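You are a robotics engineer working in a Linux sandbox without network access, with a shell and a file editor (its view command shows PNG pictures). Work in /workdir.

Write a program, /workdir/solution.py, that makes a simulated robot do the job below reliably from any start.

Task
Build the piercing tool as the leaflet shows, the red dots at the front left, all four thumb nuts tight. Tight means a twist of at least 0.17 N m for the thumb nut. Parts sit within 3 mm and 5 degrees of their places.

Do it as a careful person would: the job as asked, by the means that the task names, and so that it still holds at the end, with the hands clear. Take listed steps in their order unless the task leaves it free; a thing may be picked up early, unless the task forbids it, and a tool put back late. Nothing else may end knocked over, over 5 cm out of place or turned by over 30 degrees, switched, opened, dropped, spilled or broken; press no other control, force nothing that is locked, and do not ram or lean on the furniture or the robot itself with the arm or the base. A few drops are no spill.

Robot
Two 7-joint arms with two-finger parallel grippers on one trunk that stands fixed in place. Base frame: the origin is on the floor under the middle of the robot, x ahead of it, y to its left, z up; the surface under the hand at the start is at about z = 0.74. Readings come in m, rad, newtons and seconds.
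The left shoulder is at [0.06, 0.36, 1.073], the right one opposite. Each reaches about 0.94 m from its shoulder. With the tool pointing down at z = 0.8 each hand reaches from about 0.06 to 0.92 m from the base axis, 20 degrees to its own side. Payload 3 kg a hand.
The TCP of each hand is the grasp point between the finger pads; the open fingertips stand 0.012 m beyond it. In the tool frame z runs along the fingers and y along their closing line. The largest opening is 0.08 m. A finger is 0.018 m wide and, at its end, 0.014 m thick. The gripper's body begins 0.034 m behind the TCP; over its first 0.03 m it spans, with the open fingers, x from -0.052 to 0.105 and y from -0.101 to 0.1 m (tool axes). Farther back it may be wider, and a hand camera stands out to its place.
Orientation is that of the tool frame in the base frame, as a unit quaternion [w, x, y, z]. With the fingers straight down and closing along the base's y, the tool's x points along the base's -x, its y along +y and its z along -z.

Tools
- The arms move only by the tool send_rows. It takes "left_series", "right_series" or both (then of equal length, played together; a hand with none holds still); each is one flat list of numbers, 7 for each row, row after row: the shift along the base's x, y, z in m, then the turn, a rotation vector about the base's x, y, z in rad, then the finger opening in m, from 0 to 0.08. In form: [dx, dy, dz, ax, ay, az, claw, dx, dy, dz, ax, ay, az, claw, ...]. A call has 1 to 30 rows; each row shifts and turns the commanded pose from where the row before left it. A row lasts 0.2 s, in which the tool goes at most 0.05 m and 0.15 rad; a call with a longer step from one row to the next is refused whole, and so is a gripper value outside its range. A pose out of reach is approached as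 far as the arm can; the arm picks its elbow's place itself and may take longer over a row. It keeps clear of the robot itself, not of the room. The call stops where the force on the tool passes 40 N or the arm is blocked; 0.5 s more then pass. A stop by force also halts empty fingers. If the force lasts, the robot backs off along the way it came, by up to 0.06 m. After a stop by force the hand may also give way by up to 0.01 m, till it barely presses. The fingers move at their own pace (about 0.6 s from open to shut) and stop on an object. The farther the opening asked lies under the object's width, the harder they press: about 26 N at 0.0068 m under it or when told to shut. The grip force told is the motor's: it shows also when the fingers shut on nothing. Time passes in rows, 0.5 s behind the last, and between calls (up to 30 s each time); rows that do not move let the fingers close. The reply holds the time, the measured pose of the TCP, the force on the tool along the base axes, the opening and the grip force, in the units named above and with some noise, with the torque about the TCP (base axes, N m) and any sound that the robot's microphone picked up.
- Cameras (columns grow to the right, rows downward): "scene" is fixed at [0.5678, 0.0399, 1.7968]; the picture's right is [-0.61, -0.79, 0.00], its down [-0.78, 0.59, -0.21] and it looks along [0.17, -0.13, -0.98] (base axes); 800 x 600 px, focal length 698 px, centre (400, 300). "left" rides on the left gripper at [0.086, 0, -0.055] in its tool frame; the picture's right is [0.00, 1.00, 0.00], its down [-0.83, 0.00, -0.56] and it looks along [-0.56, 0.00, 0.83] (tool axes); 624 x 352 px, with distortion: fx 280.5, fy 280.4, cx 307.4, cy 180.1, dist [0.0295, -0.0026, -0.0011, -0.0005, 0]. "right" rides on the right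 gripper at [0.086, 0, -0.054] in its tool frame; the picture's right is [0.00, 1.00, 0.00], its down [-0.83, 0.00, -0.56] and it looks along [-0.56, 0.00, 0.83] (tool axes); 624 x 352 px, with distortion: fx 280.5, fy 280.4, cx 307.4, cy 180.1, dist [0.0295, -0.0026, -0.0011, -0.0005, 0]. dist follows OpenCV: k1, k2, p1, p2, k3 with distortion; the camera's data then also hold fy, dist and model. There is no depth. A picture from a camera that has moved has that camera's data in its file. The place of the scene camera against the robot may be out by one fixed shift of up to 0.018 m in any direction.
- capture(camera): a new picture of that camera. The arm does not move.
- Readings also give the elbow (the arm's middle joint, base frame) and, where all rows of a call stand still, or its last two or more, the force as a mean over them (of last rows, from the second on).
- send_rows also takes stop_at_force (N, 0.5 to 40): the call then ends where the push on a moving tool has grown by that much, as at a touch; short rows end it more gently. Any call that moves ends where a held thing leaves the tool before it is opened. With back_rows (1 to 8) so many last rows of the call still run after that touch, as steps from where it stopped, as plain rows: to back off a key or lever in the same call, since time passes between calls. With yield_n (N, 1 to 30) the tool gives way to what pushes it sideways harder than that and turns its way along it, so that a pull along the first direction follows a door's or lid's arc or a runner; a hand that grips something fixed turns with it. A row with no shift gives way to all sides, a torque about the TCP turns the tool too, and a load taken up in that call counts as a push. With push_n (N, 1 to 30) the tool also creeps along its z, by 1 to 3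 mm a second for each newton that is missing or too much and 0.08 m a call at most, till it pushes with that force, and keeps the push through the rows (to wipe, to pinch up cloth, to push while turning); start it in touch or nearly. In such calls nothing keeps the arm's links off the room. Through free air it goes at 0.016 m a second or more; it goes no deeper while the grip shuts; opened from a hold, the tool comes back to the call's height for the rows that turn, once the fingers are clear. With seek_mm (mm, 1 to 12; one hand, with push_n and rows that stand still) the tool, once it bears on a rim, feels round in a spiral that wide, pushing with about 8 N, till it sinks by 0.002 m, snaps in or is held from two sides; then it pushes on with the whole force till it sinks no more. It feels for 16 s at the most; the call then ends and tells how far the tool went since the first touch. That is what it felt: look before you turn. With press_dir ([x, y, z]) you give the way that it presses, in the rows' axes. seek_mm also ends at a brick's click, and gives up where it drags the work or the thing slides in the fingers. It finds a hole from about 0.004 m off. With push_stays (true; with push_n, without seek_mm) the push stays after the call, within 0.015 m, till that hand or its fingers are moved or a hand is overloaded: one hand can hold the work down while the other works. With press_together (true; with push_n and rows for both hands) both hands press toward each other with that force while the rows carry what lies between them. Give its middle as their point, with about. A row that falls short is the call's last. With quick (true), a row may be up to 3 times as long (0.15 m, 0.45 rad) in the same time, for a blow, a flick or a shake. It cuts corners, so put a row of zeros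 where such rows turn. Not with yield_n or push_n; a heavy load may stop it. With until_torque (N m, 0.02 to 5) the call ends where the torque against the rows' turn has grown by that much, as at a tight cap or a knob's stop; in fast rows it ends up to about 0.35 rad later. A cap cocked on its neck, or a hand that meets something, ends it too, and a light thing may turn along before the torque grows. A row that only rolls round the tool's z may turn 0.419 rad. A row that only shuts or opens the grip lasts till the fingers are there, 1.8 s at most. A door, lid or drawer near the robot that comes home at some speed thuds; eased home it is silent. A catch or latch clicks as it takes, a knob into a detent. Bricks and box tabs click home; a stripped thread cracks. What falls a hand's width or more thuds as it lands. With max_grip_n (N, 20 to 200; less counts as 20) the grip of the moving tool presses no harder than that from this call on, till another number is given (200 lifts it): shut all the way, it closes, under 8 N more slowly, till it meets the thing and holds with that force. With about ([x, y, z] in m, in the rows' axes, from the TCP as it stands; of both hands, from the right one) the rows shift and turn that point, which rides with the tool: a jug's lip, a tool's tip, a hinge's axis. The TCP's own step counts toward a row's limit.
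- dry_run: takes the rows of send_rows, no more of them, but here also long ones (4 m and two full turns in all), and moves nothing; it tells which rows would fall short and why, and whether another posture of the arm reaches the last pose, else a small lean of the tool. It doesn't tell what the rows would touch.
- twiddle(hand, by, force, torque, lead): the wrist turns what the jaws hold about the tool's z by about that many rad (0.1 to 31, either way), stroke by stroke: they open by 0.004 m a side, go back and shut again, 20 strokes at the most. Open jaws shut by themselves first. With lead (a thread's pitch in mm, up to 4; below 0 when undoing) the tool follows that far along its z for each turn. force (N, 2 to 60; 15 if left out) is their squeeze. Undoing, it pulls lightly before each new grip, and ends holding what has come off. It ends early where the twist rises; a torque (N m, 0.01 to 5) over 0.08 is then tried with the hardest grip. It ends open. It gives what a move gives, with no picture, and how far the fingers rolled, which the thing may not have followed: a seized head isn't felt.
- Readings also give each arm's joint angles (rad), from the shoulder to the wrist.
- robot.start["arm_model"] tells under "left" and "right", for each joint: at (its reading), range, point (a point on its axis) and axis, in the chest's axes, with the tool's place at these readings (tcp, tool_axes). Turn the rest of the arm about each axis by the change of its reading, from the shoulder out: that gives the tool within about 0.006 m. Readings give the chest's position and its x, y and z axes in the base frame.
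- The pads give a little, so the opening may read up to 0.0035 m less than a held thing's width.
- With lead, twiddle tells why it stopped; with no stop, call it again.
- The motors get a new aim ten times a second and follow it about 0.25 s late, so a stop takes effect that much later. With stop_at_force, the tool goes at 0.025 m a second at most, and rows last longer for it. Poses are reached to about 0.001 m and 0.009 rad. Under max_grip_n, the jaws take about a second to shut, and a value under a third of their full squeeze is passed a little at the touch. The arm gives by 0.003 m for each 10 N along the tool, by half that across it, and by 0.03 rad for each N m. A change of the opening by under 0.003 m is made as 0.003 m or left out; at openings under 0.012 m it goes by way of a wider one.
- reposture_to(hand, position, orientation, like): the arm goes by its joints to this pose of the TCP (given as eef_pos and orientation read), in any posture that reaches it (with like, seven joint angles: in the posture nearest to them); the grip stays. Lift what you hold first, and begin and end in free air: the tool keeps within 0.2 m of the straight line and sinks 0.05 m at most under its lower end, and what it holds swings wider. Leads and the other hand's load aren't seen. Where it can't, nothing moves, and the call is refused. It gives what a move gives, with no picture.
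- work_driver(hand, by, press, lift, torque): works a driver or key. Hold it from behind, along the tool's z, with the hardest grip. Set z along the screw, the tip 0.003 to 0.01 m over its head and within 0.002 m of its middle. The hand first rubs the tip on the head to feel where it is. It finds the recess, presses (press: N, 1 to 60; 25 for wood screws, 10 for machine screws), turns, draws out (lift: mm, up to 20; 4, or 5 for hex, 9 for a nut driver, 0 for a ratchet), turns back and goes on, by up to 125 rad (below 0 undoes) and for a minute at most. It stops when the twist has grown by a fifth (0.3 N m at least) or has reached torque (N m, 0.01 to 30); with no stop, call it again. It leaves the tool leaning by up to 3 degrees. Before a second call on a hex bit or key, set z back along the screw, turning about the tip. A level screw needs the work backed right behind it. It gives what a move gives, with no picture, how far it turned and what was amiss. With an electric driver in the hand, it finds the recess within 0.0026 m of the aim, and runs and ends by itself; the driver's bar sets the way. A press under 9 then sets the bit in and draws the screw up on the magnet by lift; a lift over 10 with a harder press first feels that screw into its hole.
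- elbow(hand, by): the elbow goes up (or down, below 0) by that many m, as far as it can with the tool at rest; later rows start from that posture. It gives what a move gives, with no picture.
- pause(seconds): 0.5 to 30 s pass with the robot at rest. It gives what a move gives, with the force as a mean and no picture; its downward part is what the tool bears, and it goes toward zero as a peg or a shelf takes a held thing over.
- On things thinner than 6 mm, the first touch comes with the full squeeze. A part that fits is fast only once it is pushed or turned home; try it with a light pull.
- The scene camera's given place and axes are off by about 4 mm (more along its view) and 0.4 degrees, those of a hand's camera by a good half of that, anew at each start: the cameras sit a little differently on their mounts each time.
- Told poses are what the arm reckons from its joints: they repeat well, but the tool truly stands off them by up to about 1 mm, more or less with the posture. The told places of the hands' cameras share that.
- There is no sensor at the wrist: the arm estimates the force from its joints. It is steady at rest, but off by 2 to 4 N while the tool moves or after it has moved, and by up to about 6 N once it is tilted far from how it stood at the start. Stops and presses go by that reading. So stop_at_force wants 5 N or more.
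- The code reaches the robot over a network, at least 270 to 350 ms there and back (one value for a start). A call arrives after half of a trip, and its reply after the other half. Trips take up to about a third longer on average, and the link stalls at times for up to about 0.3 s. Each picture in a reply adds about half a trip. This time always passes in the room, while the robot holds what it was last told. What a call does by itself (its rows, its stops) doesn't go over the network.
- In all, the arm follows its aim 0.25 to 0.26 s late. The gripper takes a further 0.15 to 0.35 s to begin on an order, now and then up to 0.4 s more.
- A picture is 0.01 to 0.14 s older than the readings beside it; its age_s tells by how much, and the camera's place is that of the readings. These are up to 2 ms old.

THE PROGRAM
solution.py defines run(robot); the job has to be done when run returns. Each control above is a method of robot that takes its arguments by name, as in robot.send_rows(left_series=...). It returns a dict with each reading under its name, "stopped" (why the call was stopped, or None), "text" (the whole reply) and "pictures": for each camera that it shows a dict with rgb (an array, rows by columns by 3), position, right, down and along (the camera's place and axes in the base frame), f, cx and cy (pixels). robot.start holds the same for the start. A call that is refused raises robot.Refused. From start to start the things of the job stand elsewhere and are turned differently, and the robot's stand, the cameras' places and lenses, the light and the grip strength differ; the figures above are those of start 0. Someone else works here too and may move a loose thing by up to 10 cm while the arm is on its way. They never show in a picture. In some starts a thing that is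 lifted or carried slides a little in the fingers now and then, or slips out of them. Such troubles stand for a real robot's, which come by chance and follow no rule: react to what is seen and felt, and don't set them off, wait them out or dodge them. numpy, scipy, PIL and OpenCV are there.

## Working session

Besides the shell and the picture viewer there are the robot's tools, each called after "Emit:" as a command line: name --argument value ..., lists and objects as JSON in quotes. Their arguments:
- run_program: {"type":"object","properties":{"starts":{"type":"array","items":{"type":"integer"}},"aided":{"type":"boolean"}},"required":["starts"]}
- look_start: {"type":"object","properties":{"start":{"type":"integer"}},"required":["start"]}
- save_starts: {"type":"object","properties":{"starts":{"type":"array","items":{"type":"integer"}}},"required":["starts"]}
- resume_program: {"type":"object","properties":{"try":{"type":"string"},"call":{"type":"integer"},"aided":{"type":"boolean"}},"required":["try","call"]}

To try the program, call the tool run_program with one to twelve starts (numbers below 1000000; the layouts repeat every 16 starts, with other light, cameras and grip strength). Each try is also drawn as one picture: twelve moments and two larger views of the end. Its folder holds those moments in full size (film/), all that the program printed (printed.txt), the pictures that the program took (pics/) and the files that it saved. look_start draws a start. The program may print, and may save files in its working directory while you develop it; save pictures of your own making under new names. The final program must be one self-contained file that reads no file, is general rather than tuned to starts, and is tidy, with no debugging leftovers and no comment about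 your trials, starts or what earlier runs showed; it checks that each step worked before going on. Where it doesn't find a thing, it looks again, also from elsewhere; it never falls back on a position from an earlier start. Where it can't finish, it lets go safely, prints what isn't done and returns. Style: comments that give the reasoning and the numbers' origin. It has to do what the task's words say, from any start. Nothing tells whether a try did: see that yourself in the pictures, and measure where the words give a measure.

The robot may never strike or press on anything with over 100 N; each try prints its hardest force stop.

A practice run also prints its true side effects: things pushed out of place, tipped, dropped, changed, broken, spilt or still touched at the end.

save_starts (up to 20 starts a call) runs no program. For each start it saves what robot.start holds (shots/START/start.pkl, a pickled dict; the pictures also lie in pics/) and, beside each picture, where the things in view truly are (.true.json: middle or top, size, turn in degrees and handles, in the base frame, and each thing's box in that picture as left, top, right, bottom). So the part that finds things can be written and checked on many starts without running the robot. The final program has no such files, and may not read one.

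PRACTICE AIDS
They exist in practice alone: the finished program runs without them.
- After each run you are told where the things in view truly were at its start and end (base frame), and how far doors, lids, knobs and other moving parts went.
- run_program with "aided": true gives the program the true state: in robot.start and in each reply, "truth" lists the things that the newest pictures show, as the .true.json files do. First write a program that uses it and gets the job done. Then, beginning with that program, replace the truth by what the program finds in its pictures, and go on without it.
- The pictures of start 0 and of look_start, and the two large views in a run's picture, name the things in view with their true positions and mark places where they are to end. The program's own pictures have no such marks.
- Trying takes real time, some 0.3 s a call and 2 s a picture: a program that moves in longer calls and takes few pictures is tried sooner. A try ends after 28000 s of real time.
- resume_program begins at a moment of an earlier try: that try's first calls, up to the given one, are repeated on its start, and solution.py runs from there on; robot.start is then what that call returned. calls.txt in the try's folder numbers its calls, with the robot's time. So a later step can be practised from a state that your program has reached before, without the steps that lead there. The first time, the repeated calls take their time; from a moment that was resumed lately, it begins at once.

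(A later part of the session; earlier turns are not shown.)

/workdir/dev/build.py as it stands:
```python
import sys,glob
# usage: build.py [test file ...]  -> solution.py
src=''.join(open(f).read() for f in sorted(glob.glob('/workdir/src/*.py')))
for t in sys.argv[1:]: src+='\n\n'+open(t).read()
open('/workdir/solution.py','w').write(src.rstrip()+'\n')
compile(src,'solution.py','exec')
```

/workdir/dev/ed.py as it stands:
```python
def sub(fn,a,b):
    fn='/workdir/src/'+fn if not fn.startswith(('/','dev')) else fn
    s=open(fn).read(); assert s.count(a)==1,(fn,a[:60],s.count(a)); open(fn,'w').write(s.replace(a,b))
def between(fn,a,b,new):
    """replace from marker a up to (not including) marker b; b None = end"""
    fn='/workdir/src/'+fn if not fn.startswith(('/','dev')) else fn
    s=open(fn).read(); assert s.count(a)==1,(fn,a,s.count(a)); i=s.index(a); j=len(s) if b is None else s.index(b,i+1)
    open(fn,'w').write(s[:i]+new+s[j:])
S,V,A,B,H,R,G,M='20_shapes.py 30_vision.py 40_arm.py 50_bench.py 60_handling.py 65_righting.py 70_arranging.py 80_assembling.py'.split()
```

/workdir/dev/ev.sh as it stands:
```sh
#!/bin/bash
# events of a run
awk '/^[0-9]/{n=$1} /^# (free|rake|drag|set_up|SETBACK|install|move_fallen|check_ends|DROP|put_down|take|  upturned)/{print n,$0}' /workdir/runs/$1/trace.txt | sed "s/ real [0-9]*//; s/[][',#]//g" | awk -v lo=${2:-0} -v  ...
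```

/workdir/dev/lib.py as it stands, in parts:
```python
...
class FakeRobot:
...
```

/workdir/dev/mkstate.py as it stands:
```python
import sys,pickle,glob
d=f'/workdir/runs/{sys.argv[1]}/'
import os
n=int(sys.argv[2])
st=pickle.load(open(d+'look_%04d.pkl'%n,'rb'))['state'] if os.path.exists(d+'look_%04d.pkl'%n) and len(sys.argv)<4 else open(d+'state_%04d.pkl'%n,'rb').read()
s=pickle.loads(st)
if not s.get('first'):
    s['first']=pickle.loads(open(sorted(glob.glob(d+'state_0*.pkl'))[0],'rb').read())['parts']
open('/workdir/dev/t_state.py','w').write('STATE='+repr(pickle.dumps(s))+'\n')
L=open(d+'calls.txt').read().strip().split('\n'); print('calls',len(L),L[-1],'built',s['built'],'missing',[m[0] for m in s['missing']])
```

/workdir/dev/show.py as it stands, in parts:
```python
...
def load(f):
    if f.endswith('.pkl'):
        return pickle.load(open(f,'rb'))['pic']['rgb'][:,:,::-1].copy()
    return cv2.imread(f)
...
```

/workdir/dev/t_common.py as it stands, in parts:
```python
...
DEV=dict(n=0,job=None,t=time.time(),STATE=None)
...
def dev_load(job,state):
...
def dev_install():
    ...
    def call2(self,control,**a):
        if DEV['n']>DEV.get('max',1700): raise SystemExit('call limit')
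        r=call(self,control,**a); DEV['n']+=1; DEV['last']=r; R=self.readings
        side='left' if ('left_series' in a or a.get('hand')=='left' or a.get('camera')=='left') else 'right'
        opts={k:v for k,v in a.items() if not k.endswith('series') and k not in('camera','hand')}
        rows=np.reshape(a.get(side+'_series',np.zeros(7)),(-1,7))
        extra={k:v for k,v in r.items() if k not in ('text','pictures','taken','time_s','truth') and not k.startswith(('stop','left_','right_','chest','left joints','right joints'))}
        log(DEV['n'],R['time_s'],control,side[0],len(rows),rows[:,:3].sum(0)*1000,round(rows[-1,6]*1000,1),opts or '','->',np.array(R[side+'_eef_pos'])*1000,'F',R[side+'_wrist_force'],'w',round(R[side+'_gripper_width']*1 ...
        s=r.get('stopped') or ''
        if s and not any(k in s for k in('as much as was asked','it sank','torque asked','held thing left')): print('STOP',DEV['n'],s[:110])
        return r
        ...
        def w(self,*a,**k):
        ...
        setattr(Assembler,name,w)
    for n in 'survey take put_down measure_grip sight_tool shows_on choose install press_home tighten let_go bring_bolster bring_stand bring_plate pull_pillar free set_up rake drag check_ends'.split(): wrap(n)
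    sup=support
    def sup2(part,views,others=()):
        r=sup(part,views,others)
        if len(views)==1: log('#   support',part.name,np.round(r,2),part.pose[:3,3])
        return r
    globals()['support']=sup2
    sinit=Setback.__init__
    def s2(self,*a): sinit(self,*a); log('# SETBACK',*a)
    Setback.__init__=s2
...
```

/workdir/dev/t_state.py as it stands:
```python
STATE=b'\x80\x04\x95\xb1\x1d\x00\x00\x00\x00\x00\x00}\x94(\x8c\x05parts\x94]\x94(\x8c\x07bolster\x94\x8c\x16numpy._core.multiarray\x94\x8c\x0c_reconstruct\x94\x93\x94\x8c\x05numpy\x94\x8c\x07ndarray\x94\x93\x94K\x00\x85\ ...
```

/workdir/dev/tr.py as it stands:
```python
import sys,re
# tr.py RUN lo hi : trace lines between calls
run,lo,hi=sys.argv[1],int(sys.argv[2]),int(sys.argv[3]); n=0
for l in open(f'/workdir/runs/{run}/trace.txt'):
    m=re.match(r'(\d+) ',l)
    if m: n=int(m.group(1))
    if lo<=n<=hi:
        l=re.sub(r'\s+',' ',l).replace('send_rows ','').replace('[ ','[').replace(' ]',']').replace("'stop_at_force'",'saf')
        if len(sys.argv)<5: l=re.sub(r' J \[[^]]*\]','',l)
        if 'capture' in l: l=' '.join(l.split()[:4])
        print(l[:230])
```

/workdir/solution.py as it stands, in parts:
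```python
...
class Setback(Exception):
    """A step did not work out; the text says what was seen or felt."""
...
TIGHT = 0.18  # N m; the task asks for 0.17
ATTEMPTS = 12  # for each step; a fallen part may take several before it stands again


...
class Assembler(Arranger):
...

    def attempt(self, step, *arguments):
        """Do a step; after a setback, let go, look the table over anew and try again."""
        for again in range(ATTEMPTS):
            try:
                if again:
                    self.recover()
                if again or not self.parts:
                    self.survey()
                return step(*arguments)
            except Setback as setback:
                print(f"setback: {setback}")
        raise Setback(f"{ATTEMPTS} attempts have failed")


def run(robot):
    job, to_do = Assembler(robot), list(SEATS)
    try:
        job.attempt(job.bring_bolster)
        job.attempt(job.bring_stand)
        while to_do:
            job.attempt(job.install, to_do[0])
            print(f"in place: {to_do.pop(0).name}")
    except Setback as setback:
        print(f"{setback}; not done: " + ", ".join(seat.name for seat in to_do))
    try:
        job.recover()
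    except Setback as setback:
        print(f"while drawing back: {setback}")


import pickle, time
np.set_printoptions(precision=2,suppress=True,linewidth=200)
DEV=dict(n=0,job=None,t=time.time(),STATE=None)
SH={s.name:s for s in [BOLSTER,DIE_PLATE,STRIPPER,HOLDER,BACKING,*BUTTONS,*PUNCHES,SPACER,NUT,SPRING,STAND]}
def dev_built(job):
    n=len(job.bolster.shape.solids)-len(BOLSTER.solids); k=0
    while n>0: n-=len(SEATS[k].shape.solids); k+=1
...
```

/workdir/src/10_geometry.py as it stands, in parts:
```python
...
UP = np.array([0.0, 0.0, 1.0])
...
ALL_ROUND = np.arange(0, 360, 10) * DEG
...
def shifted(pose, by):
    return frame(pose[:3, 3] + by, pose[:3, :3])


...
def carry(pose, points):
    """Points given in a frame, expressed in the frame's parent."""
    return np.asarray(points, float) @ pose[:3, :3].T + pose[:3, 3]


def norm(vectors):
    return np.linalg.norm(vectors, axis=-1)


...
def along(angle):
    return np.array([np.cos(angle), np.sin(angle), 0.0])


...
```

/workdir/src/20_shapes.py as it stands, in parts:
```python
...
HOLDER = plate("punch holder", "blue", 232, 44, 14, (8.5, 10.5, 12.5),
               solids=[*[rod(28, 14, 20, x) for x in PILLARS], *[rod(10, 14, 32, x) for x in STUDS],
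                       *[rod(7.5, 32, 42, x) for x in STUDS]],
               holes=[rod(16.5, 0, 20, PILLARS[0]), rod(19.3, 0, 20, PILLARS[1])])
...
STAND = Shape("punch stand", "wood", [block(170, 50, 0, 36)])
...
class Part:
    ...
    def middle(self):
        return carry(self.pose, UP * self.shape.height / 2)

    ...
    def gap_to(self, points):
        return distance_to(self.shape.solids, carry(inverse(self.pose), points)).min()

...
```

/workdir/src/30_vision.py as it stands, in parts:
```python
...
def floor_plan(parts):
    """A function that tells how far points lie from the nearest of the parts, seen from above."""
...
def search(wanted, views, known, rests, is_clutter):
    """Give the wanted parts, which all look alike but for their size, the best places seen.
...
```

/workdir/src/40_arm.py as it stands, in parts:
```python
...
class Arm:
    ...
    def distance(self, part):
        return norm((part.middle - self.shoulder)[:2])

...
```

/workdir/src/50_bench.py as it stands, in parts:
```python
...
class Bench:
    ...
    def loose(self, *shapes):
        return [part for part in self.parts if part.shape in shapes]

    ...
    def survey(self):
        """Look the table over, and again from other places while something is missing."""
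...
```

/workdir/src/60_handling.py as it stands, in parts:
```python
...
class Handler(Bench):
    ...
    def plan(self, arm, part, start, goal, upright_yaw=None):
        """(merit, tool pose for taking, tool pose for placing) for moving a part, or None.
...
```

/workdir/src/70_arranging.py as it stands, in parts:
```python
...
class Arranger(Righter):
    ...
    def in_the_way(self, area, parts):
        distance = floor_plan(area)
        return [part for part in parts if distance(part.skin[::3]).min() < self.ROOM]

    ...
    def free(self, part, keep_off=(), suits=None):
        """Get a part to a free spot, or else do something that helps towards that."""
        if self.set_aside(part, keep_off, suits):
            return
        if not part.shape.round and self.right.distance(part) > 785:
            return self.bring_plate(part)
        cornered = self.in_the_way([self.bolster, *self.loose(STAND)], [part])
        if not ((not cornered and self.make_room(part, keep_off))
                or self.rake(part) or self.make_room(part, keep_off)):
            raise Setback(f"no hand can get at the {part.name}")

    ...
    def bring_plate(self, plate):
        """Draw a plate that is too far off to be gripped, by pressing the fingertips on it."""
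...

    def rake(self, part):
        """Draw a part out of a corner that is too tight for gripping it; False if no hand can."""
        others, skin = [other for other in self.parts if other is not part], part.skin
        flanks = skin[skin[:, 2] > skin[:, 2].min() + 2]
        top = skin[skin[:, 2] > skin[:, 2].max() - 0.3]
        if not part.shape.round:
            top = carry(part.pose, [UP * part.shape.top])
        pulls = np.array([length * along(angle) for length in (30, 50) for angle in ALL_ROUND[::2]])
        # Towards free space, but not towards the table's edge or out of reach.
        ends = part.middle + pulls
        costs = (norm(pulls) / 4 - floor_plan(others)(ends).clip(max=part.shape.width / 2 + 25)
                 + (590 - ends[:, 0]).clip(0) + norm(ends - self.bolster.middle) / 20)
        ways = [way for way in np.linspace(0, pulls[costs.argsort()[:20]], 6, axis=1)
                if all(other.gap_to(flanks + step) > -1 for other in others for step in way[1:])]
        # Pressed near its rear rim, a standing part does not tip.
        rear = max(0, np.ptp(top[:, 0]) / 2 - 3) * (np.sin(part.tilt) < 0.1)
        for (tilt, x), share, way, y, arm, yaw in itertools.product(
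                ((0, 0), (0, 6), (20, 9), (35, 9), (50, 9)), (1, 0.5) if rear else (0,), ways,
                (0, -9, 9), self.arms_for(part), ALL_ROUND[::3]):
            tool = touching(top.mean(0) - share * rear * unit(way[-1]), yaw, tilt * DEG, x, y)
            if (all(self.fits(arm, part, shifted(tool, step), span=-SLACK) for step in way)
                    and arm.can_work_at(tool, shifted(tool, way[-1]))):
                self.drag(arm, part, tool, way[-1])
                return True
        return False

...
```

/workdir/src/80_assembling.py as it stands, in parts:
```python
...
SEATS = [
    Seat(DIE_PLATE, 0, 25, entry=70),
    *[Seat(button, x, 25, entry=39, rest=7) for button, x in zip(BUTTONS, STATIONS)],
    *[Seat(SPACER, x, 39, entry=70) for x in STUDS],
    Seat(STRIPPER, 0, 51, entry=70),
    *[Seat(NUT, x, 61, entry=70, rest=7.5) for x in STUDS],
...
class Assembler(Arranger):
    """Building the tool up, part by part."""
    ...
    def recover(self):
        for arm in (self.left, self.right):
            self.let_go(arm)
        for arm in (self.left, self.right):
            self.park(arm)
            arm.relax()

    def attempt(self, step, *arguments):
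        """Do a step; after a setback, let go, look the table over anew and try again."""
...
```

```bash
cd /workdir && cat > /tmp/e.py <<'EOF'
exec(open('dev/ed.py').read())
sub(G,'''        if not part.shape.round and self.right.distance(part) > 785:
            return self.bring_plate(part)
        cornered = self.in_the_way([self.bolster, *self.loose(STAND)], [part])
''','''        cornered = self.in_the_way([self.bolster, *self.loose(STAND)], [part])
        if not (cornered or part.shape.round) and self.right.distance(part) > 785:
            return self.bring_plate(part)
''')
between(G,'''    def rake(self, part):''','''        # Pressed near its rear rim''','''    def open_ways(self, part):
        """The ways along which a part can be drawn, best first, each as six shifts."""
        others, skin = [other for other in self.parts if other is not part], part.skin
        flanks, to_others = skin[skin[:, 2] > skin[:, 2].min() + 2], floor_plan(others)
        options = []
        for angle in ALL_ROUND[::2]:
            for length in (30, 50) if part.shape.round else (30, 60, 100, 150, 200):
                way = np.linspace(0, length * along(angle), 6)
                if any(other.gap_to(flanks + step) < -1 for other in others for step in way[1:]):
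                    break
                # Towards free space, but not towards the table's edge or out of reach.
                end, there = part.middle + way[-1], shifted(part.pose, way[-1])
                cost = (length / 4 - min(to_others(end), part.shape.width / 2 + 25)
                        + 3 * max(0, 590 - end[0]) + norm(end - self.bolster.middle) / 20)
                if not part.shape.round and self.plan(self.right, part, there, there):
                    cost -= 100  # one pull does it
                options.append((cost, way))
        return [way for _, way in sorted(options, key=first)[:16]]

    def rake(self, part):
        """Draw a part out of a corner that is too tight for gripping it; False if no hand can."""
        ways, skin = self.open_ways(part), part.skin
        top = skin[skin[:, 2] > skin[:, 2].max() - 0.3]
        if not part.shape.round:
            top = carry(part.pose, [UP * part.shape.top])
''')
EOF
python3 /tmp/e.py; cat > /tmp/t.py <<'EOF'
exec(open('/workdir/dev/lib.py').read())
job=Assembler(FakeRobot()); k=dev_load(job,open('/workdir/runs/053_start96/state_1325.pkl','rb').read())
part=job.loose(HOLDER)[0]; t=time.time()
print([w[-1][:2].round().tolist() for w in job.open_ways(part)],time.time()-t)
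for p in job.parts: print(p.name,p.middle.round(),end='; ')
EOF
python3 /tmp/t.py
```

```text
[[-10.0, -59.0], [56.0, -21.0], [10.0, -59.0], [46.0, -39.0], [30.0, -52.0], [-17.0, -98.0], [17.0, -98.0], [50.0, -87.0], [26.0, -148.0], [75.0, -130.0], [-26.0, -148.0], [35.0, -197.0], [-35.0, -197.0], [23.0, 19.0], [28.0, 10.0], [30.0, 0.0]] 1.4852113723754883
bolster [697. -47. 795.]; punch stand [881. 172. 758.]; backing plate [ 653. -356.  750.]; thumb nut [590. 180. 748.]; thumb nut [ 589. -169.  748.]; large punch [905. 216. 773.]; medium punch [857. 128. 774.]; small punch [881. 172. 774.]; punch holder [ 770. -151.  761.]; 
```

```bash
cd /workdir && cat > dev/t_go.py <<'EOF'
def run(robot):
    job=Assembler(robot); k=dev_load(job,STATE); job.recover(); job.survey(); job.attempt(job.install, SEATS[k]); job.recover(); print('done',SEATS[k].name)
DEV['max']=700
EOF
python3 dev/mkstate.py 053_start96 1325 s; python3 dev/build.py dev/t_common.py dev/t_state.py dev/t_go.py
```

```text
calls 1729 1729 3661.0 s reposture_to built 11 missing []
```

Emit:
resume_program --try "053_start96" --call 1325 --aided true

```text
start 96: the program ran to its end; ended at 2990 s after 96 calls; force stops 0; side effects: none; picture: runs/058_start96/film.png
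truly, at the start (base frame, m): bolster middle [0.793, -0.109, 0.796], turned -82.0 degrees; die plate middle [0.901, -0.27, 0.747], turned -92.0 degrees; small die button middle [0.678, 0.186, 0.751], turned -86.0 degrees; small punch middle [0.881, 0.172, 0.773], turned -118.0 degrees; medium die button middle [0.754, 0.067, 0.751], turned -124.0 degrees; medium punch middle [0.857, 0.128, 0.773], turned -118.0 degrees; large die button middle [0.782, 0.107, 0.751], turned -69.0 degrees; large punch middle [0.904, 0.216, 0.773], turned -118.0 degrees; spacer middle [0.608, -0.054, 0.746], turned -90.0 degrees; spacer middle [0.679, 0.127, 0.746], turned -55.0 degrees; stripper plate middle [0.75, -0.371, 0.745], turned -88.0 degrees; die spring middle [0.624, 0.12, 0.77], turned -118.0 degrees; die spring middle [0.719, 0.175, 0.77], turned -81.0 degrees; punch holder middle [0.767, -0.509, 0.761], turned -16.0 degrees; backing plate middle [0.654, -0.356, 0.75], turned -126.0 degrees; thumb nut middle [0.703, -0.031, 0.747], turned -60.0 degrees
truly, at the end (base frame, m): bolster middle [0.698, -0.047, 0.796], turned -90.0 degrees; die plate middle [0.697, -0.047, 0.772], turned -90.0 degrees; small punch middle [0.881, 0.172, 0.773], turned -118.0 degrees; medium punch middle [0.857, 0.128, 0.773], turned -118.0 degrees; large punch middle [0.904, 0.216, 0.773], turned -118.0 degrees; spacer middle [0.697, -0.099, 0.785], turned -5.0 degrees; stripper plate middle [0.698, -0.047, 0.796], turned -90.0 degrees; die spring middle [0.697, -0.145, 0.795], turned 92.0 degrees; die spring middle [0.698, 0.052, 0.795], turned -91.0 degrees; punch holder middle [0.698, -0.047, 0.847], turned -90.0 degrees; backing plate middle [0.654, -0.356, 0.75], turned -126.0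 degrees; thumb nut middle [0.591, 0.18, 0.747], turned 20.0 degrees; thumb nut middle [0.698, 0.005, 0.815], turned 139.0 degrees; thumb nut middle [0.589, -0.17, 0.747], turned -99.0 degrees; thumb nut middle [0.697, -0.099, 0.815], turned 115.0 degrees
done punch holder
```

```bash
cd /workdir && cat > /tmp/e.py <<'EOF'
exec(open('dev/ed.py').read())
sub(M,'''ATTEMPTS = 12  # for each step; a fallen part may take several before it stands again
''','''ATTEMPTS = 15  # for each step; a fallen part may take several before it stands again
# A picture that shows next to nothing can upset the arithmetic, which is a setback like any other.
TROUBLES = (Setback, ArithmeticError, LookupError, ValueError, cv2.error)
''')
between(M,'''    def attempt(self''',None,'''    def attempt(self, step, *arguments):
        """Do a step; after a setback, let go, look the table over anew and try again."""
        for again in range(ATTEMPTS):
            try:
                if again:
                    self.recover()
                if again or not self.parts:
                    self.survey()
                return step(*arguments)
            except TROUBLES as trouble:
                print(f"setback: {trouble}")
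        raise Setback(f"{ATTEMPTS} attempts have failed")

    def withdraw(self):
        """End with empty hands, well clear of the work."""
        for _ in range(3):
            try:
                return self.recover()
            except TROUBLES as trouble:
                print(f"while drawing back: {trouble}")


def run(robot):
    job, to_do = Assembler(robot), list(SEATS)
    try:
        job.attempt(job.bring_bolster)
        job.attempt(job.bring_stand)
        while to_do:
            job.attempt(job.install, to_do[0])
            print(f"in place: {to_do.pop(0).name}")
    except Setback as setback:
        print(f"giving up: {setback}")
    finally:
        print("not done: " + ", ".join(seat.name for seat in to_do) if to_do else "all is built")
        job.withdraw()
''')
s=open('dev/t_common.py').read()
if 'def pr(' not in s:
    s=s.replace("    sinit=Setback.__init__","""    import builtins,traceback,sys
    def pr(*a,**k):
        e=sys.exc_info()[1]
        if a and str(a[0]).startswith('setback'):
            a=(DEV['n'],*a)
            if e is not None and not isinstance(e,Setback): traceback.print_exc(file=sys.stdout)
        if not (a and str(a[0]).startswith('in place')): builtins.print(*a,**k)
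    globals()['print']=pr
    sinit=Setback.__init__""")
    open('dev/t_common.py','w').write(s)
EOF
python3 /tmp/e.py; sed -i "s/DEV.get('max',1700)/DEV.get('max',2200)/" dev/t_common.py; python3 dev/build.py dev/t_common.py; python3 -m py_compile solution.py && awk 'length>100{print FILENAME": "FNR}' src/*.py
```

```text
src/30_vision.py: 158
src/40_arm.py: 107
src/50_bench.py: 90
src/70_arranging.py: 78
```

Emit:
run_program --starts '[112,113,114,115,116,117,118,119,120,121]' --aided true

```text
start 112: the program ran to its end; ended at 1860 s after 808 calls; force stops 0; side effects: none; picture: runs/059_start112/film.png
truly, at the start (base frame, m): bolster middle [0.793, -0.109, 0.796], turned -82.0 degrees; die plate middle [0.901, -0.269, 0.747], turned -92.0 degrees; small die button middle [0.678, 0.186, 0.751], turned -86.0 degrees; small punch middle [0.88, 0.172, 0.773], turned -118.0 degrees; medium die button middle [0.754, 0.068, 0.751], turned -124.0 degrees; medium punch middle [0.857, 0.128, 0.773], turned -118.0 degrees; large die button middle [0.782, 0.108, 0.751], turned -69.0 degrees; large punch middle [0.904, 0.216, 0.773], turned -118.0 degrees; spacer middle [0.608, -0.054, 0.746], turned -90.0 degrees; spacer middle [0.679, 0.128, 0.746], turned -55.0 degrees; stripper plate middle [0.751, -0.371, 0.745], turned -88.0 degrees; die spring middle [0.624, 0.12, 0.77], turned -118.0 degrees; die spring middle [0.719, 0.175, 0.77], turned -81.0 degrees; punch holder middle [0.767, -0.508, 0.761], turned -16.0 degrees; backing plate middle [0.654, -0.356, 0.75], turned -126.0 degrees; thumb nut middle [0.703, -0.031, 0.747], turned -60.0 degrees
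truly, at the end (base frame, m): bolster middle [0.697, -0.047, 0.796], turned -89.0 degrees; die plate middle [0.697, -0.047, 0.772], turned -89.0 degrees; small punch middle [0.697, -0.021, 0.823], turned -28.0 degrees; medium punch middle [0.697, -0.045, 0.823], turned -50.0 degrees; large punch middle [0.697, -0.072, 0.823], turned -59.0 degrees; spacer middle [0.697, -0.099, 0.785], turned -55.0 degrees; stripper plate middle [0.696, -0.048, 0.796], turned -89.0 degrees; die spring middle [0.696, 0.053, 0.795], turned -118.0 degrees; die spring middle [0.698, -0.145, 0.795], turned 119.0 degrees; punch holder middle [0.697, -0.048, 0.847], turned -89.0 degrees; backing plate middle [0.697, -0.048, 0.85], turned -89.0 degrees; thumb nut middle [0.696, 0.005, 0.808], turned 93.0 degrees; thumb nut middle [0.697, -0.099, 0.808], turned -12.0 degrees; thumb nut middle [0.697, -0.1, 0.867], turned -15.0 degrees; thumb nut middle [0.696, 0.004, 0.867], turned 7.0 degrees
462 setback: the thumb nut does not show where it should be
all is built

start 113: the program ran to its end; ended at 1944 s after 846 calls; force stops 0; side effects: none; picture: runs/059_start113/film.png
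truly, at the start (base frame, m): bolster middle [0.769, -0.139, 0.796], turned -98.0 degrees; die plate middle [0.914, -0.234, 0.747], turned -79.0 degrees; small die button middle [0.799, 0.204, 0.751], turned -110.0 degrees; small punch middle [0.897, 0.12, 0.773], turned -71.0 degrees; medium die button middle [0.779, 0.028, 0.751], turned -67.0 degrees; medium punch middle [0.913, 0.073, 0.773], turned -71.0 degrees; large die button middle [0.795, 0.143, 0.751], turned -108.0 degrees; large punch middle [0.88, 0.167, 0.773], turned -71.0 degrees; spacer middle [0.636, 0.066, 0.746], turned -78.0 degrees; spacer middle [0.695, 0.069, 0.746], turned -72.0 degrees; stripper plate middle [0.788, -0.355, 0.745], turned -76.0 degrees; die spring middle [0.656, 0.237, 0.77], turned -64.0 degrees; die spring middle [0.73, 0.219, 0.77], turned -105.0 degrees; punch holder middle [0.719, -0.5, 0.761], turned -17.0 degrees; backing plate middle [0.641, -0.363, 0.75], turned -75.0 degrees; thumb nut middle [0.594, -0.089, 0.747], turned -96.0 degrees
truly, at the end (base frame, m): bolster middle [0.702, -0.029, 0.796], turned -87.0 degrees; die plate middle [0.702, -0.029, 0.772], turned -87.0 degrees; small punch middle [0.701, -0.003, 0.823], turned 17.0 degrees; medium punch middle [0.702, -0.027, 0.823], turned 14.0 degrees; large punch middle [0.704, -0.054, 0.823], turned -18.0 degrees; spacer middle [0.705, -0.081, 0.785], turned -179.0 degrees; stripper plate middle [0.702, -0.029, 0.796], turned -87.0 degrees; die spring middle [0.708, -0.126, 0.795], turned 136.0 degrees; die spring middle [0.697, 0.071, 0.795], turned -114.0 degrees; punch holder middle [0.702, -0.029, 0.847], turned -87.0 degrees; backing plate middle [0.702, -0.029, 0.85], turned -87.0 degrees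; thumb nut middle [0.7, 0.023, 0.867], turned -1.0 degrees; thumb nut middle [0.699, 0.023, 0.808], turned -107.0 degrees; thumb nut middle [0.705, -0.081, 0.867], turned -93.0 degrees; thumb nut middle [0.705, -0.081, 0.808], turned -62.0 degrees
294 setback: the medium die button does not show where it should be
all is built

start 114: the program ran to its end; ended at 2482 s after 1093 calls; force stops 1, the hardest at 40 N; side effects: none; picture: runs/059_start114/film.png
truly, at the start (base frame, m): bolster middle [0.817, -0.107, 0.796], turned -118.0 degrees; die plate middle [0.928, -0.324, 0.747], turned -108.0 degrees; small die button middle [0.761, 0.147, 0.751], turned -97.0 degrees; small punch middle [0.841, 0.18, 0.773], turned -97.0 degrees; medium die button middle [0.76, 0.068, 0.751], turned -56.0 degrees; medium punch middle [0.835, 0.131, 0.773], turned -97.0 degrees; large die button middle [0.821, 0.045, 0.751], turned -79.0 degrees; large punch middle [0.848, 0.23, 0.773], turned -97.0 degrees; spacer middle [0.687, 0.046, 0.746], turned -63.0 degrees; spacer middle [0.664, 0.111, 0.746], turned -79.0 degrees; stripper plate middle [0.824, -0.322, 0.745], turned -111.0 degrees; die spring middle [0.674, 0.184, 0.77], turned -75.0 degrees; die spring middle [0.771, 0.243, 0.77], turned -88.0 degrees; punch holder middle [0.766, -0.498, 0.761], turned 12.0 degrees; backing plate middle [0.693, -0.358, 0.75], turned -81.0 degrees; thumb nut middle [0.637, -0.012, 0.747], turned -121.0 degrees
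truly, at the end (base frame, m): bolster middle [0.711, -0.021, 0.796], turned -87.0 degrees; die plate middle [0.711, -0.021, 0.772], turned -87.0 degrees; small punch middle [0.71, 0.005, 0.823], turned -28.0 degrees; medium punch middle [0.711, -0.019, 0.823], turned -27.0 degrees; large punch middle [0.712, -0.046, 0.823], turned -77.0 degrees; spacer middle [0.714, -0.073, 0.785], turned 28.0 degrees; stripper plate middle [0.711, -0.021, 0.796], turned -87.0 degrees; die spring middle [0.705, 0.078, 0.795], turned -85.0 degrees; die spring middle [0.716, -0.119, 0.795], turned 105.0 degrees; punch holder middle [0.711, -0.021, 0.847], turned -87.0 degrees; backing plate middle [0.711, -0.021, 0.85], turned -87.0 degrees; thumb nut middle [0.714, -0.073, 0.867], turned 17.0 degrees; thumb nut middle [0.709, 0.031, 0.808], turned -5.0 degrees; thumb nut middle [0.714, -0.073, 0.808], turned -6.0 degrees; thumb nut middle [0.709, 0.031, 0.867], turned 4.0 degrees
99 setback: the thumb nut does not show where it should be
200 setback: what was held has slipped out
468 setback: what was held has slipped out
STOP 571 stopped in row 1 (left hand): the force on the tool passed its limit at 40 N (the readings are from after the 
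802 setback: what was held has slipped out
all is built

start 115: the program ran to its end; ended at 1854 s after 806 calls; force stops 0; side effects: none; picture: runs/059_start115/film.png
truly, at the start (base frame, m): bolster middle [0.786, -0.113, 0.796], turned -78.0 degrees; die plate middle [0.868, -0.35, 0.747], turned -73.0 degrees; small die button middle [0.803, 0.177, 0.751], turned -92.0 degrees; small punch middle [0.854, 0.165, 0.773], turned -87.0 degrees; medium die button middle [0.67, 0.033, 0.751], turned -70.0 degrees; medium punch middle [0.857, 0.115, 0.773], turned -87.0 degrees; large die button middle [0.764, 0.133, 0.751], turned -64.0 degrees; large punch middle [0.852, 0.215, 0.773], turned -87.0 degrees; spacer middle [0.698, 0.083, 0.746], turned -119.0 degrees; spacer middle [0.635, 0.098, 0.746], turned -98.0 degrees; stripper plate middle [0.715, -0.337, 0.745], turned -99.0 degrees; die spring middle [0.717, 0.246, 0.77], turned -94.0 degrees; die spring middle [0.782, 0.257, 0.77], turned -78.0 degrees; punch holder middle [0.695, -0.458, 0.761], turned 4.0 degrees; backing plate middle [0.603, -0.332, 0.75], turned -94.0 degrees; thumb nut middle [0.647, -0.021, 0.747], turned -64.0 degrees
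truly, at the end (base frame, m): bolster middle [0.696, -0.05, 0.796], turned -89.0 degrees; die plate middle [0.696, -0.05, 0.772], turned -89.0 degrees; small punch middle [0.695, -0.024, 0.823], turned 20.0 degrees; medium punch middle [0.696, -0.048, 0.823], turned -11.0 degrees; large punch middle [0.696, -0.075, 0.823], turned -49.0 degrees; spacer middle [0.697, -0.102, 0.785], turned -180.0 degrees; stripper plate middle [0.696, -0.05, 0.796], turned -89.0 degrees; die spring middle [0.692, 0.049, 0.795], turned -105.0 degrees; die spring middle [0.698, -0.148, 0.795], turned 106.0 degrees; punch holder middle [0.696, -0.05, 0.847], turned -89.0 degrees; backing plate middle [0.696, -0.05, 0.85], turned -89.0 degrees; thumb nut middle [0.695, 0.002, 0.867], turned 12.0 degrees; thumb nut middle [0.695, 0.002, 0.808], turned 58.0 degrees; thumb nut middle [0.697, -0.102, 0.808], turned 45.0 degrees; thumb nut middle [0.697, -0.102, 0.867], turned -4.0 degrees
529 setback: what was held has slipped out
all is built

start 116: the program ran to its end; ended at 2062 s after 900 calls; force stops 0; side effects: none; picture: runs/059_start116/film.png
truly, at the start (base frame, m): bolster middle [0.752, -0.096, 0.796], turned -93.0 degrees; die plate middle [0.865, -0.298, 0.747], turned -74.0 degrees; small die button middle [0.66, 0.178, 0.751], turned -114.0 degrees; small punch middle [0.851, 0.026, 0.773], turned -84.0 degrees; medium die button middle [0.78, 0.077, 0.751], turned -112.0 degrees; medium punch middle [0.856, -0.024, 0.773], turned -84.0 degrees; large die button middle [0.849, 0.153, 0.751], turned -101.0 degrees; large punch middle [0.845, 0.076, 0.773], turned -84.0 degrees; spacer middle [0.583, -0.036, 0.746], turned -125.0 degrees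; spacer middle [0.608, 0.103, 0.746], turned -89.0 degrees; stripper plate middle [0.782, -0.32, 0.745], turned -98.0 degrees; die spring middle [0.615, 0.17, 0.77], turned -78.0 degrees; die spring middle [0.731, 0.186, 0.77], turned -67.0 degrees; punch holder middle [0.823, -0.51, 0.761], turned 28.0 degrees; backing plate middle [0.686, -0.342, 0.75], turned -105.0 degrees; thumb nut middle [0.668, 0.031, 0.747], turned -123.0 degrees
truly, at the end (base frame, m): bolster middle [0.673, -0.051, 0.796], turned -87.0 degrees; die plate middle [0.673, -0.052, 0.772], turned -87.0 degrees; small punch middle [0.672, -0.025, 0.823], turned 35.0 degrees; medium punch middle [0.673, -0.049, 0.823], turned 18.0 degrees; large punch middle [0.674, -0.076, 0.823], turned -24.0 degrees; spacer middle [0.676, -0.103, 0.785], turned 41.0 degrees; stripper plate middle [0.673, -0.052, 0.796], turned -87.0 degrees; die spring middle [0.667, 0.048, 0.795], turned -87.0 degrees; die spring middle [0.678, -0.149, 0.795], turned 131.0 degrees; punch holder middle [0.673, -0.051, 0.847], turned -87.0 degrees; backing plate middle [0.673, -0.052, 0.85], turned -87.0 degrees; thumb nut middle [0.67, 0.001, 0.808], turned -35.0 degrees; thumb nut middle [0.676, -0.103, 0.808], turned -16.0 degrees; thumb nut middle [0.671, 0.001, 0.867], turned 28.0 degrees; thumb nut middle [0.676, -0.103, 0.867], turned 7.0 degrees
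315 setback: the medium die button does not show where it should be
all is built

start 117: the program ran to its end; ended at 1859 s after 810 calls; force stops 0; side effects: none; picture: runs/059_start117/film.png
truly, at the start (base frame, m): bolster middle [0.765, -0.135, 0.796], turned -104.0 degrees; die plate middle [0.901, -0.229, 0.747], turned -110.0 degrees; small die button middle [0.815, 0.198, 0.751], turned -90.0 degrees; small punch middle [0.879, 0.108, 0.773], turned -86.0 degrees; medium die button middle [0.817, 0.088, 0.751], turned -80.0 degrees; medium punch middle [0.883, 0.059, 0.773], turned -86.0 degrees; large die button middle [0.791, 0.029, 0.751], turned -57.0 degrees; large punch middle [0.876, 0.158, 0.773], turned -86.0 degrees; spacer middle [0.748, 0.092, 0.746], turned -101.0 degrees; spacer middle [0.584, 0.05, 0.746], turned -55.0 degrees; stripper plate middle [0.765, -0.374, 0.745], turned -121.0 degrees; die spring middle [0.691, 0.173, 0.77], turned -113.0 degrees; die spring middle [0.785, 0.25, 0.77], turned -63.0 degrees; punch holder middle [0.726, -0.511, 0.761], turned 15.0 degrees; backing plate middle [0.626, -0.362, 0.75], turned -109.0 degrees; thumb nut middle [0.667, -0.008, 0.747], turned -77.0 degrees
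truly, at the end (base frame, m): bolster middle [0.702, -0.027, 0.796], turned -87.0 degrees; die plate middle [0.702, -0.027, 0.772], turned -87.0 degrees; small punch middle [0.701, -0.001, 0.823], turned 24.0 degrees; medium punch middle [0.702, -0.025, 0.823], turned -1.0 degrees; large punch middle [0.704, -0.052, 0.823], turned -12.0 degrees; spacer middle [0.705, -0.079, 0.785], turned 39.0 degrees; stripper plate middle [0.702, -0.027, 0.796], turned -87.0 degrees; die spring middle [0.696, 0.073, 0.795], turned -124.0 degrees; die spring middle [0.708, -0.126, 0.795], turned 127.0 degrees; punch holder middle [0.702, -0.027, 0.847], turned -87.0 degrees; backing plate middle [0.702, -0.027, 0.85], turned -87.0 degrees; thumb nut middle [0.7, 0.025, 0.808], turned 20.0 degrees; thumb nut middle [0.705, -0.079, 0.808], turned -21.0 degrees; thumb nut middle [0.7, 0.025, 0.867], turned -18.0 degrees; thumb nut middle [0.705, -0.079, 0.867], turned 5.0 degrees
all is built

start 118: the program ran to its end; ended at 1852 s after 806 calls; force stops 1, the hardest at 40 N; side effects: none; picture: runs/059_start118/film.png
truly, at the start (base frame, m): bolster middle [0.773, -0.11, 0.796], turned -73.0 degrees; die plate middle [0.93, -0.307, 0.747], turned -87.0 degrees; small die button middle [0.753, 0.143, 0.751], turned -58.0 degrees; small punch middle [0.911, 0.161, 0.773], turned -127.0 degrees; medium die button middle [0.803, 0.048, 0.751], turned -101.0 degrees; medium punch middle [0.881, 0.121, 0.773], turned -127.0 degrees; large die button middle [0.648, 0.003, 0.751], turned -87.0 degrees; large punch middle [0.941, 0.201, 0.773], turned -127.0 degrees; spacer middle [0.804, 0.11, 0.746], turned -88.0 degrees; spacer middle [0.697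, 0.073, 0.746], turned -91.0 degrees; stripper plate middle [0.816, -0.345, 0.745], turned -82.0 degrees; die spring middle [0.598, 0.227, 0.77], turned -76.0 degrees; die spring middle [0.741, 0.232, 0.77], turned -110.0 degrees; punch holder middle [0.751, -0.479, 0.761], turned 2.0 degrees; backing plate middle [0.713, -0.339, 0.75], turned -87.0 degrees; thumb nut middle [0.614, -0.041, 0.747], turned -74.0 degrees
truly, at the end (base frame, m): bolster middle [0.691, -0.049, 0.796], turned -86.0 degrees; die plate middle [0.691, -0.049, 0.772], turned -86.0 degrees; small punch middle [0.689, -0.024, 0.823], turned -37.0 degrees; medium punch middle [0.691, -0.048, 0.823], turned -55.0 degrees; large punch middle [0.693, -0.074, 0.823], turned 113.0 degrees; spacer middle [0.695, -0.102, 0.785], turned -136.0 degrees; stripper plate middle [0.691, -0.049, 0.796], turned -87.0 degrees; die spring middle [0.697, -0.147, 0.795], turned 127.0 degrees; die spring middle [0.685, 0.05, 0.795], turned -119.0 degrees; punch holder middle [0.691, -0.049, 0.847], turned -87.0 degrees; backing plate middle [0.691, -0.049, 0.85], turned -87.0 degrees; thumb nut middle [0.694, -0.101, 0.867], turned 66.0 degrees; thumb nut middle [0.688, 0.002, 0.808], turned 1.0 degrees; thumb nut middle [0.695, -0.101, 0.808], turned -23.0 degrees; thumb nut middle [0.688, 0.003, 0.867], turned 15.0 degrees
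168 setback: the spacer does not show where it should be
STOP 311 stopped in row 1 (left hand): the force on the tool passed its limit at 40 N (the readings are from after the 
all is built

start 119: the program ran to its end; ended at 2453 s after 1072 calls; force stops 0; side effects: none; picture: runs/059_start119/film.png
truly, at the start (base frame, m): bolster middle [0.797, -0.103, 0.796], turned -61.0 degrees; die plate middle [0.868, -0.315, 0.747], turned -84.0 degrees; small die button middle [0.672, 0.067, 0.751], turned -92.0 degrees; small punch middle [0.868, 0.134, 0.773], turned -96.0 degrees; medium die button middle [0.744, 0.095, 0.751], turned -89.0 degrees; medium punch middle [0.863, 0.085, 0.773], turned -96.0 degrees; large die button middle [0.771, 0.136, 0.751], turned -56.0 degrees; large punch middle [0.873, 0.184, 0.773], turned -96.0 degrees; spacer middle [0.735, 0.048, 0.746], turned -110.0 degrees; spacer middle [0.665, 0.158, 0.746], turned -89.0 degrees; stripper plate middle [0.763, -0.317, 0.745], turned -110.0 degrees; die spring middle [0.653, 0.107, 0.77], turned -93.0 degrees; die spring middle [0.8, 0.252, 0.77], turned -95.0 degrees; punch holder middle [0.821, -0.483, 0.761], turned -18.0 degrees; backing plate middle [0.639, -0.307, 0.75], turned -87.0 degrees; thumb nut middle [0.622, -0.025, 0.747], turned -62.0 degrees
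truly, at the end (base frame, m): bolster middle [0.69, -0.051, 0.796], turned -86.0 degrees; die plate middle [0.69, -0.051, 0.772], turned -86.0 degrees; small die button middle [0.688, -0.025, 0.776], turned -29.0 degrees; small punch middle [0.688, -0.025, 0.823], turned -4.0 degrees; medium punch middle [0.69, -0.049, 0.823], turned -15.0 degrees; large die button middle [0.692, -0.076, 0.776], turned -95.0 degrees; large punch middle [0.692, -0.076, 0.823], turned -45.0 degrees; spacer middle [0.694, -0.103, 0.785], turned -10.0 degrees; spacer middle [0.686, 0.001, 0.785], turned -69.0 degrees; stripper plate middle [0.691, -0.051, 0.796], turned -86.0 degrees; die spring middle [0.683, 0.048, 0.795], turned -93.0 degrees; die spring middle [0.697, -0.149, 0.795], turned 124.0 degrees; punch holder middle [0.69, -0.051, 0.847], turned -86.0 degrees; backing plate middle [0.69, -0.051, 0.85], turned -86.0 degrees; thumb nut middle [0.694, -0.103, 0.867], turned -170.0 degrees; thumb nut middle [0.687, 0.001, 0.867], turned 47.0 degrees
757 setback: the thumb nut does not show where it should be
837 setback: the thumb nut does not show where it should be
917 setback: the thumb nut does not show where it should be
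all is built

start 120: the program ran to its end; ended at 1891 s after 828 calls; force stops 0; side effects: none; picture: runs/059_start120/film.png
truly, at the start (base frame, m): bolster middle [0.755, -0.094, 0.796], turned -100.0 degrees; die plate middle [0.895, -0.211, 0.747], turned -103.0 degrees; small die button middle [0.673, 0.057, 0.751], turned -58.0 degrees; small punch middle [0.88, 0.047, 0.773], turned -101.0 degrees; medium die button middle [0.79, 0.077, 0.751], turned -89.0 degrees; medium punch middle [0.87, -0.002, 0.773], turned -101.0 degrees; large die button middle [0.812, 0.126, 0.751], turned -95.0 degrees; large punch middle [0.89, 0.096, 0.773], turned -101.0 degrees; spacer middle [0.754, 0.123, 0.746], turned -99.0 degrees; spacer middle [0.647, 0.131, 0.746], turned -77.0 degrees; stripper plate middle [0.77, -0.367, 0.745], turned -94.0 degrees; die spring middle [0.834, 0.2, 0.77], turned -51.0 degrees; die spring middle [0.708, 0.175, 0.77], turned -114.0 degrees; punch holder middle [0.776, -0.514, 0.761], turned -19.0 degrees; backing plate middle [0.642, -0.36, 0.75], turned -101.0 degrees; thumb nut middle [0.618, -0.129, 0.747], turned -68.0 degrees
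truly, at the end (base frame, m): bolster middle [0.693, -0.048, 0.796], turned -87.0 degrees; die plate middle [0.693, -0.048, 0.772], turned -87.0 degrees; small punch middle [0.692, -0.022, 0.823], turned -2.0 degrees; medium punch middle [0.693, -0.046, 0.823], turned -25.0 degrees; large punch middle [0.694, -0.073, 0.823], turned -46.0 degrees; spacer middle [0.69, 0.004, 0.785], turned -89.0 degrees; spacer middle [0.696, -0.1, 0.785], turned 83.0 degrees; stripper plate middle [0.693, -0.047, 0.796], turned -87.0 degrees; die spring middle [0.699, -0.145, 0.795], turned -142.0 degrees; die spring middle [0.687, 0.051, 0.795], turned -125.0 degrees; punch holder middle [0.693, -0.048, 0.847], turned -87.0 degrees; backing plate middle [0.693, -0.048, 0.85], turned -87.0 degrees; thumb nut middle [0.696, -0.1, 0.808], turned 31.0 degrees; thumb nut middle [0.69, 0.004, 0.808], turned 11.0 degrees; thumb nut middle [0.696, -0.1, 0.867], turned 28.0 degrees; thumb nut middle [0.69, 0.004, 0.867], turned -24.0 degrees
275 setback: the medium die button does not show where it should be
all is built

start 121: the program ran to its end; ended at 1908 s after 843 calls; force stops 0; side effects: none; picture: runs/059_start121/film.png
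truly, at the start (base frame, m): bolster middle [0.823, -0.123, 0.796], turned -83.0 degrees; die plate middle [0.923, -0.347, 0.747], turned -82.0 degrees; small die button middle [0.776, 0.069, 0.751], turned -101.0 degrees; small punch middle [0.898, 0.128, 0.773], turned -73.0 degrees; medium die button middle [0.702, 0.015, 0.751], turned -99.0 degrees; medium punch middle [0.912, 0.08, 0.773], turned -73.0 degrees; large die button middle [0.82, 0.151, 0.751], turned -66.0 degrees; large punch middle [0.883, 0.176, 0.773], turned -73.0 degrees; spacer middle [0.624, 0.012, 0.746], turned -57.0 degrees; spacer middle [0.741, 0.131, 0.746], turned -56.0 degrees; stripper plate middle [0.854, -0.338, 0.745], turned -87.0 degrees; die spring middle [0.709, 0.257, 0.77], turned -119.0 degrees; die spring middle [0.647, 0.223, 0.77], turned -64.0 degrees; punch holder middle [0.793, -0.51, 0.761], turned 24.0 degrees; backing plate middle [0.666, -0.351, 0.75], turned -111.0 degrees; thumb nut middle [0.621, -0.144, 0.747], turned -99.0 degrees
truly, at the end (base frame, m): bolster middle [0.697, -0.048, 0.796], turned -90.0 degrees; die plate middle [0.696, -0.048, 0.772], turned -90.0 degrees; small punch middle [0.697, -0.023, 0.823], turned 6.0 degrees; medium punch middle [0.697, -0.046, 0.823], turned 5.0 degrees; large punch middle [0.697, -0.073, 0.823], turned -25.0 degrees; spacer middle [0.696, -0.1, 0.785], turned -46.0 degrees; stripper plate middle [0.696, -0.048, 0.796], turned -90.0 degrees; die spring middle [0.696, -0.146, 0.795], turned 71.0 degrees; die spring middle [0.697, 0.05, 0.795], turned -74.0 degrees; punch holder middle [0.697, -0.048, 0.847], turned -90.0 degrees; backing plate middle [0.697, -0.048, 0.85], turned -91.0 degrees; thumb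 nut middle [0.696, -0.1, 0.808], turned 1.0 degrees; thumb nut middle [0.697, 0.004, 0.808], turned 49.0 degrees; thumb nut middle [0.697, 0.004, 0.867], turned -30.0 degrees; thumb nut middle [0.696, -0.1, 0.867], turned 118.0 degrees
all is built
```

```bash
cd /workdir && cat > dev/bt.py <<'EOF'
# bt.py prefix: last true heights of buttons; probes per button
import sys,glob,pickle,re,numpy as np
for d in sorted(glob.glob(f'/workdir/runs/{sys.argv[1]}*')):
    last={}
    for f in sorted(glob.glob(d+'/look_*.pkl')):
        for x in pickle.load(open(f,'rb'))['truth'] or []:
            if 'button' in x['name']: last[x['name']]=(round(x['centre'][2]*1000-776,1),x.get('tilt'))
    L=open(d+'/trace.txt').read().split('\n'); out=[]; cur=None
    for l in L:
        if l.startswith('# install'): cur=[] if 'button' in l else None; out+= [cur] if cur is not None else []
        elif cur is not None and ("'stop_at_force': 12" in l or 'seek_mm' in l):
            cur.append(('s' if 'seek_mm' in l else '')+str(round(float(re.search(r'-> \[([^\]]*)\]',l)[1].split()[2])-786,1)))
    print(d[-3:],list(last.values()),[' '.join(c) for c in out if c])
EOF
python3 dev/bt.py 059; python3 dev/tr.py 059_start114 562 574 | cut -c1-150; python3 dev/tr.py 059_start118 305 313 | cut -c1-150; bash dev/ev.sh 059_start119 730 1080 | cut -c1-120
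```

```text
112 [(0.0, 0), (0.0, 0), (0.0, 0)] ['11.8 s8.0', '10.6 s5.9', '9.1 s5.5']
113 [(0.0, 0), (0.0, 0), (0.0, 0)] ['10.0 s5.9', '10.2 s5.8', '10.7 s5.7']
114 [(0.0, 0), (0.0, 0), (0.0, 0)] ['10.7 s5.2', '9.4 s5.4', '10.4 s5.2']
115 [(0.0, 0), (0.0, 0), (0.0, 0)] ['10.0 s5.7', '9.2 s6.0', '10.6 s7.3']
116 [(0.0, 0), (0.0, 0), (0.0, 0)] ['9.0 s5.9', '12.6 9.1 s7.9', '9.6 s5.0']
117 [(0.0, 0), (0.0, 0), (0.0, 0)] ['11.0 s7.8', '9.9 s8.1', '10.0 s6.7']
118 [(0.0, 0), (0.0, 0), (0.0, 0)] ['9.6 s5.1', '13.0 s10.0', '10.1 s8.8']
119 [(0.0, 0), (0.0, 0), (0.0, 0)] ['10.1 s8.2', '10.8 s6.7', '10.1 s6.2']
120 [(0.0, 0), (0.0, 0), (0.0, 0)] ['9.9', '10.0 s6.1', '10.7 s8.1']
121 [(0.0, 0), (0.0, 0), (0.0, 0)] ['10.6 s7.5', '9.9 s6.8', '11.9 9.7 s6.1']
562 1110.0 l 10 [-26.79 -246.98 0.] 0.0 -> [712. -46.5 889.1] F [0.1, 0.8, 0.7] w 18.7 25.6 
563 1114.1 l 7 [0. -0. -80.] 0.0 {saf: 15} -> [711.7 -46.8 809.5] F [-0.1, 1.5, 0.7] w 18.7 25.7 
564 1114.1 capture l
# measure_grip ['left', ''] real 925 
# support large die button [0.61 0.78] [711.73 -46.29 788.31] 
# support large die button [0.13 0.83] [711.73 -46.29 784.] 
# support large die button [0.66 0.78] [711.69 -45.65 788.6] 
# grip change [0.64 0.08 0.1] [0.05 0.53 -0.] 
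# sight_tool [''] real 925 
# support bolster [0.58 0.33] [710.97 -20.96 740.52] 
565 1115.9 l 1 [-0.04 -0.43 -1.37] 0.0 -> [711.8 -47.6 807.9] F [0.1, 1.9, 1.0] w 18.7 25.9 
566 1117.0 l 1 [0. 0. -4.] 0.0 -> [712.2 -47.9 803.4] F [0.8, 1.7, 0.9] w 18.7 26.0 
567 1118.0 l 1 [0.25 1.03 0.03] 0.0 -> [713. -46.6 803.4] F [0.9, 1.4, 0.0] w 18.7 25.8 
568 1119.1 l 1 [-0.55 -0.27 0.03] 0.0 -> [712.5 -46.4 804.3] F [1.2, 1.2, 0.5] w 18.7 25.1 
569 1121.2 l 6 [0. 0. -11.5] 0.0 {saf: 12} -> [712.3 -46.7 796.4] F [0.7, 2.3, 6.4] w 18.7 26.4 
570 1122.2 l 1 [-0.15 0.17 -1.5] 0.0 {saf: 6} -> [712.5 -47. 795.2] F [0.7, 2.0, 7.0] w 18.7 25.8 
571 1135.9 l 1 [0. 0. 0.] 0.0 {'push_n': 8, 'seek_mm': 2.5, 'press_dir': [0, 0, -1]} -> [712.6 -47.1 791.2] F [0.8, 1.5, 2.7] w 18.7 26.5 stopped in r
572 1137.4 l 1 [0. 0. 0.] 28.7 -> [712.7 -47.1 791.5] F [0.6, 1.5, 2.2] w 28.4 0.0 
573 1139.0 l 4 [0. 0. 25.] 28.7 -> [713. -47.1 816.2] F [0.1, 2.1, 2.5] w 28.4 0.0 
574 1139.0 capture l
# shows_on ['large die button', '', ''] real 950 
# support large die button [0.3 0.83] [712.28 -45.89 766.17] 
# support large die button [0.55 0.89] [712.43 -45.93 770.67] 
# seen True 
# press_home ['large die button'] real 950 
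305 606.2 capture l
# measure_grip ['left', ''] real 614 
# support small die button [0.67 0.19] [689.13 -22.59 787.35] 
# support small die button [0.13 0.36] [689.13 -22.59 782.07] 
# support small die button [0.73 0.23] [689.36 -22.98 787.07] 
# grip change [-0.45 0.08 -0.07] [0.06 0.19 -0.] 
# sight_tool [''] real 614 
# support bolster [0.81 0.55] [691.42 -49.68 740.46] 
306 607.8 l 1 [0.05 -0.16 -1.62] 0.0 -> [689.1 -22. 806.1] F [0.0, -1.9, -0.8] w 13.0 26.9 
307 608.8 l 1 [0. 0. -4.] 0.0 -> [689.2 -22.2 801.6] F [-0.3, -2.5, -1.8] w 13.0 26.5 
308 609.8 l 1 [0.21 -0.65 1.18] 0.0 -> [689.3 -23.3 802.6] F [-0.6, -2.1, -3.3] w 13.0 27.1 
309 611.9 l 6 [0. 0. -11.5] 0.0 {saf: 12} -> [689.8 -23.6 795.6] F [0.3, -1.2, 4.6] w 13.0 26.7 
310 613.1 l 1 [0.39 -0.75 -1.5] 0.0 {saf: 6} -> [689.7 -23.6 795.1] F [1.5, -3.3, -0.1] w 13.0 27.6 stopped in row 1 (left hand): the force on the too
311 624.9 l 1 [0. 0. 0.] 0.0 {'push_n': 8, 'seek_mm': 2.5, 'press_dir': [0, 0, -1]} -> [688.9 -22.7 791.1] F [0.9, 0.3, -1.2] w 13.0 26.6 stopped in r
312 626.1 l 1 [0. 0. 0.] 23.0 -> [689. -22.7 791.5] F [0.3, 0.2, -2.0] w 23.0 0.1 
313 627.7 l 4 [0. 0. 25.] 23.0 -> [689.4 -22.4 815.4] F [0.9, -0.2, -4.7] w 23.0 0.1 
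733  install upper right thumb nut
733  free thumb nut
733  rake thumb nut
734  drag right thumb nut  
757  SETBACK the thumb nut does not show where it should be
811  install upper right thumb nut
811  free thumb nut
811  rake thumb nut
812  drag right thumb nut  
837  SETBACK the thumb nut does not show where it should be
891  install upper right thumb nut
891  free thumb nut
891  set_up thumb nut 
891  rake thumb nut
892  drag right thumb nut  
917  SETBACK the thumb nut does not show where it should be
972  install upper right thumb nut
972  free thumb nut
972  set_up thumb nut 
974  take right thumb nut 
983  put_down right  
996  free thumb nut
996  set_up thumb nut 
998  take left thumb nut 
1006  put_down left  
1019  take right thumb nut 
```

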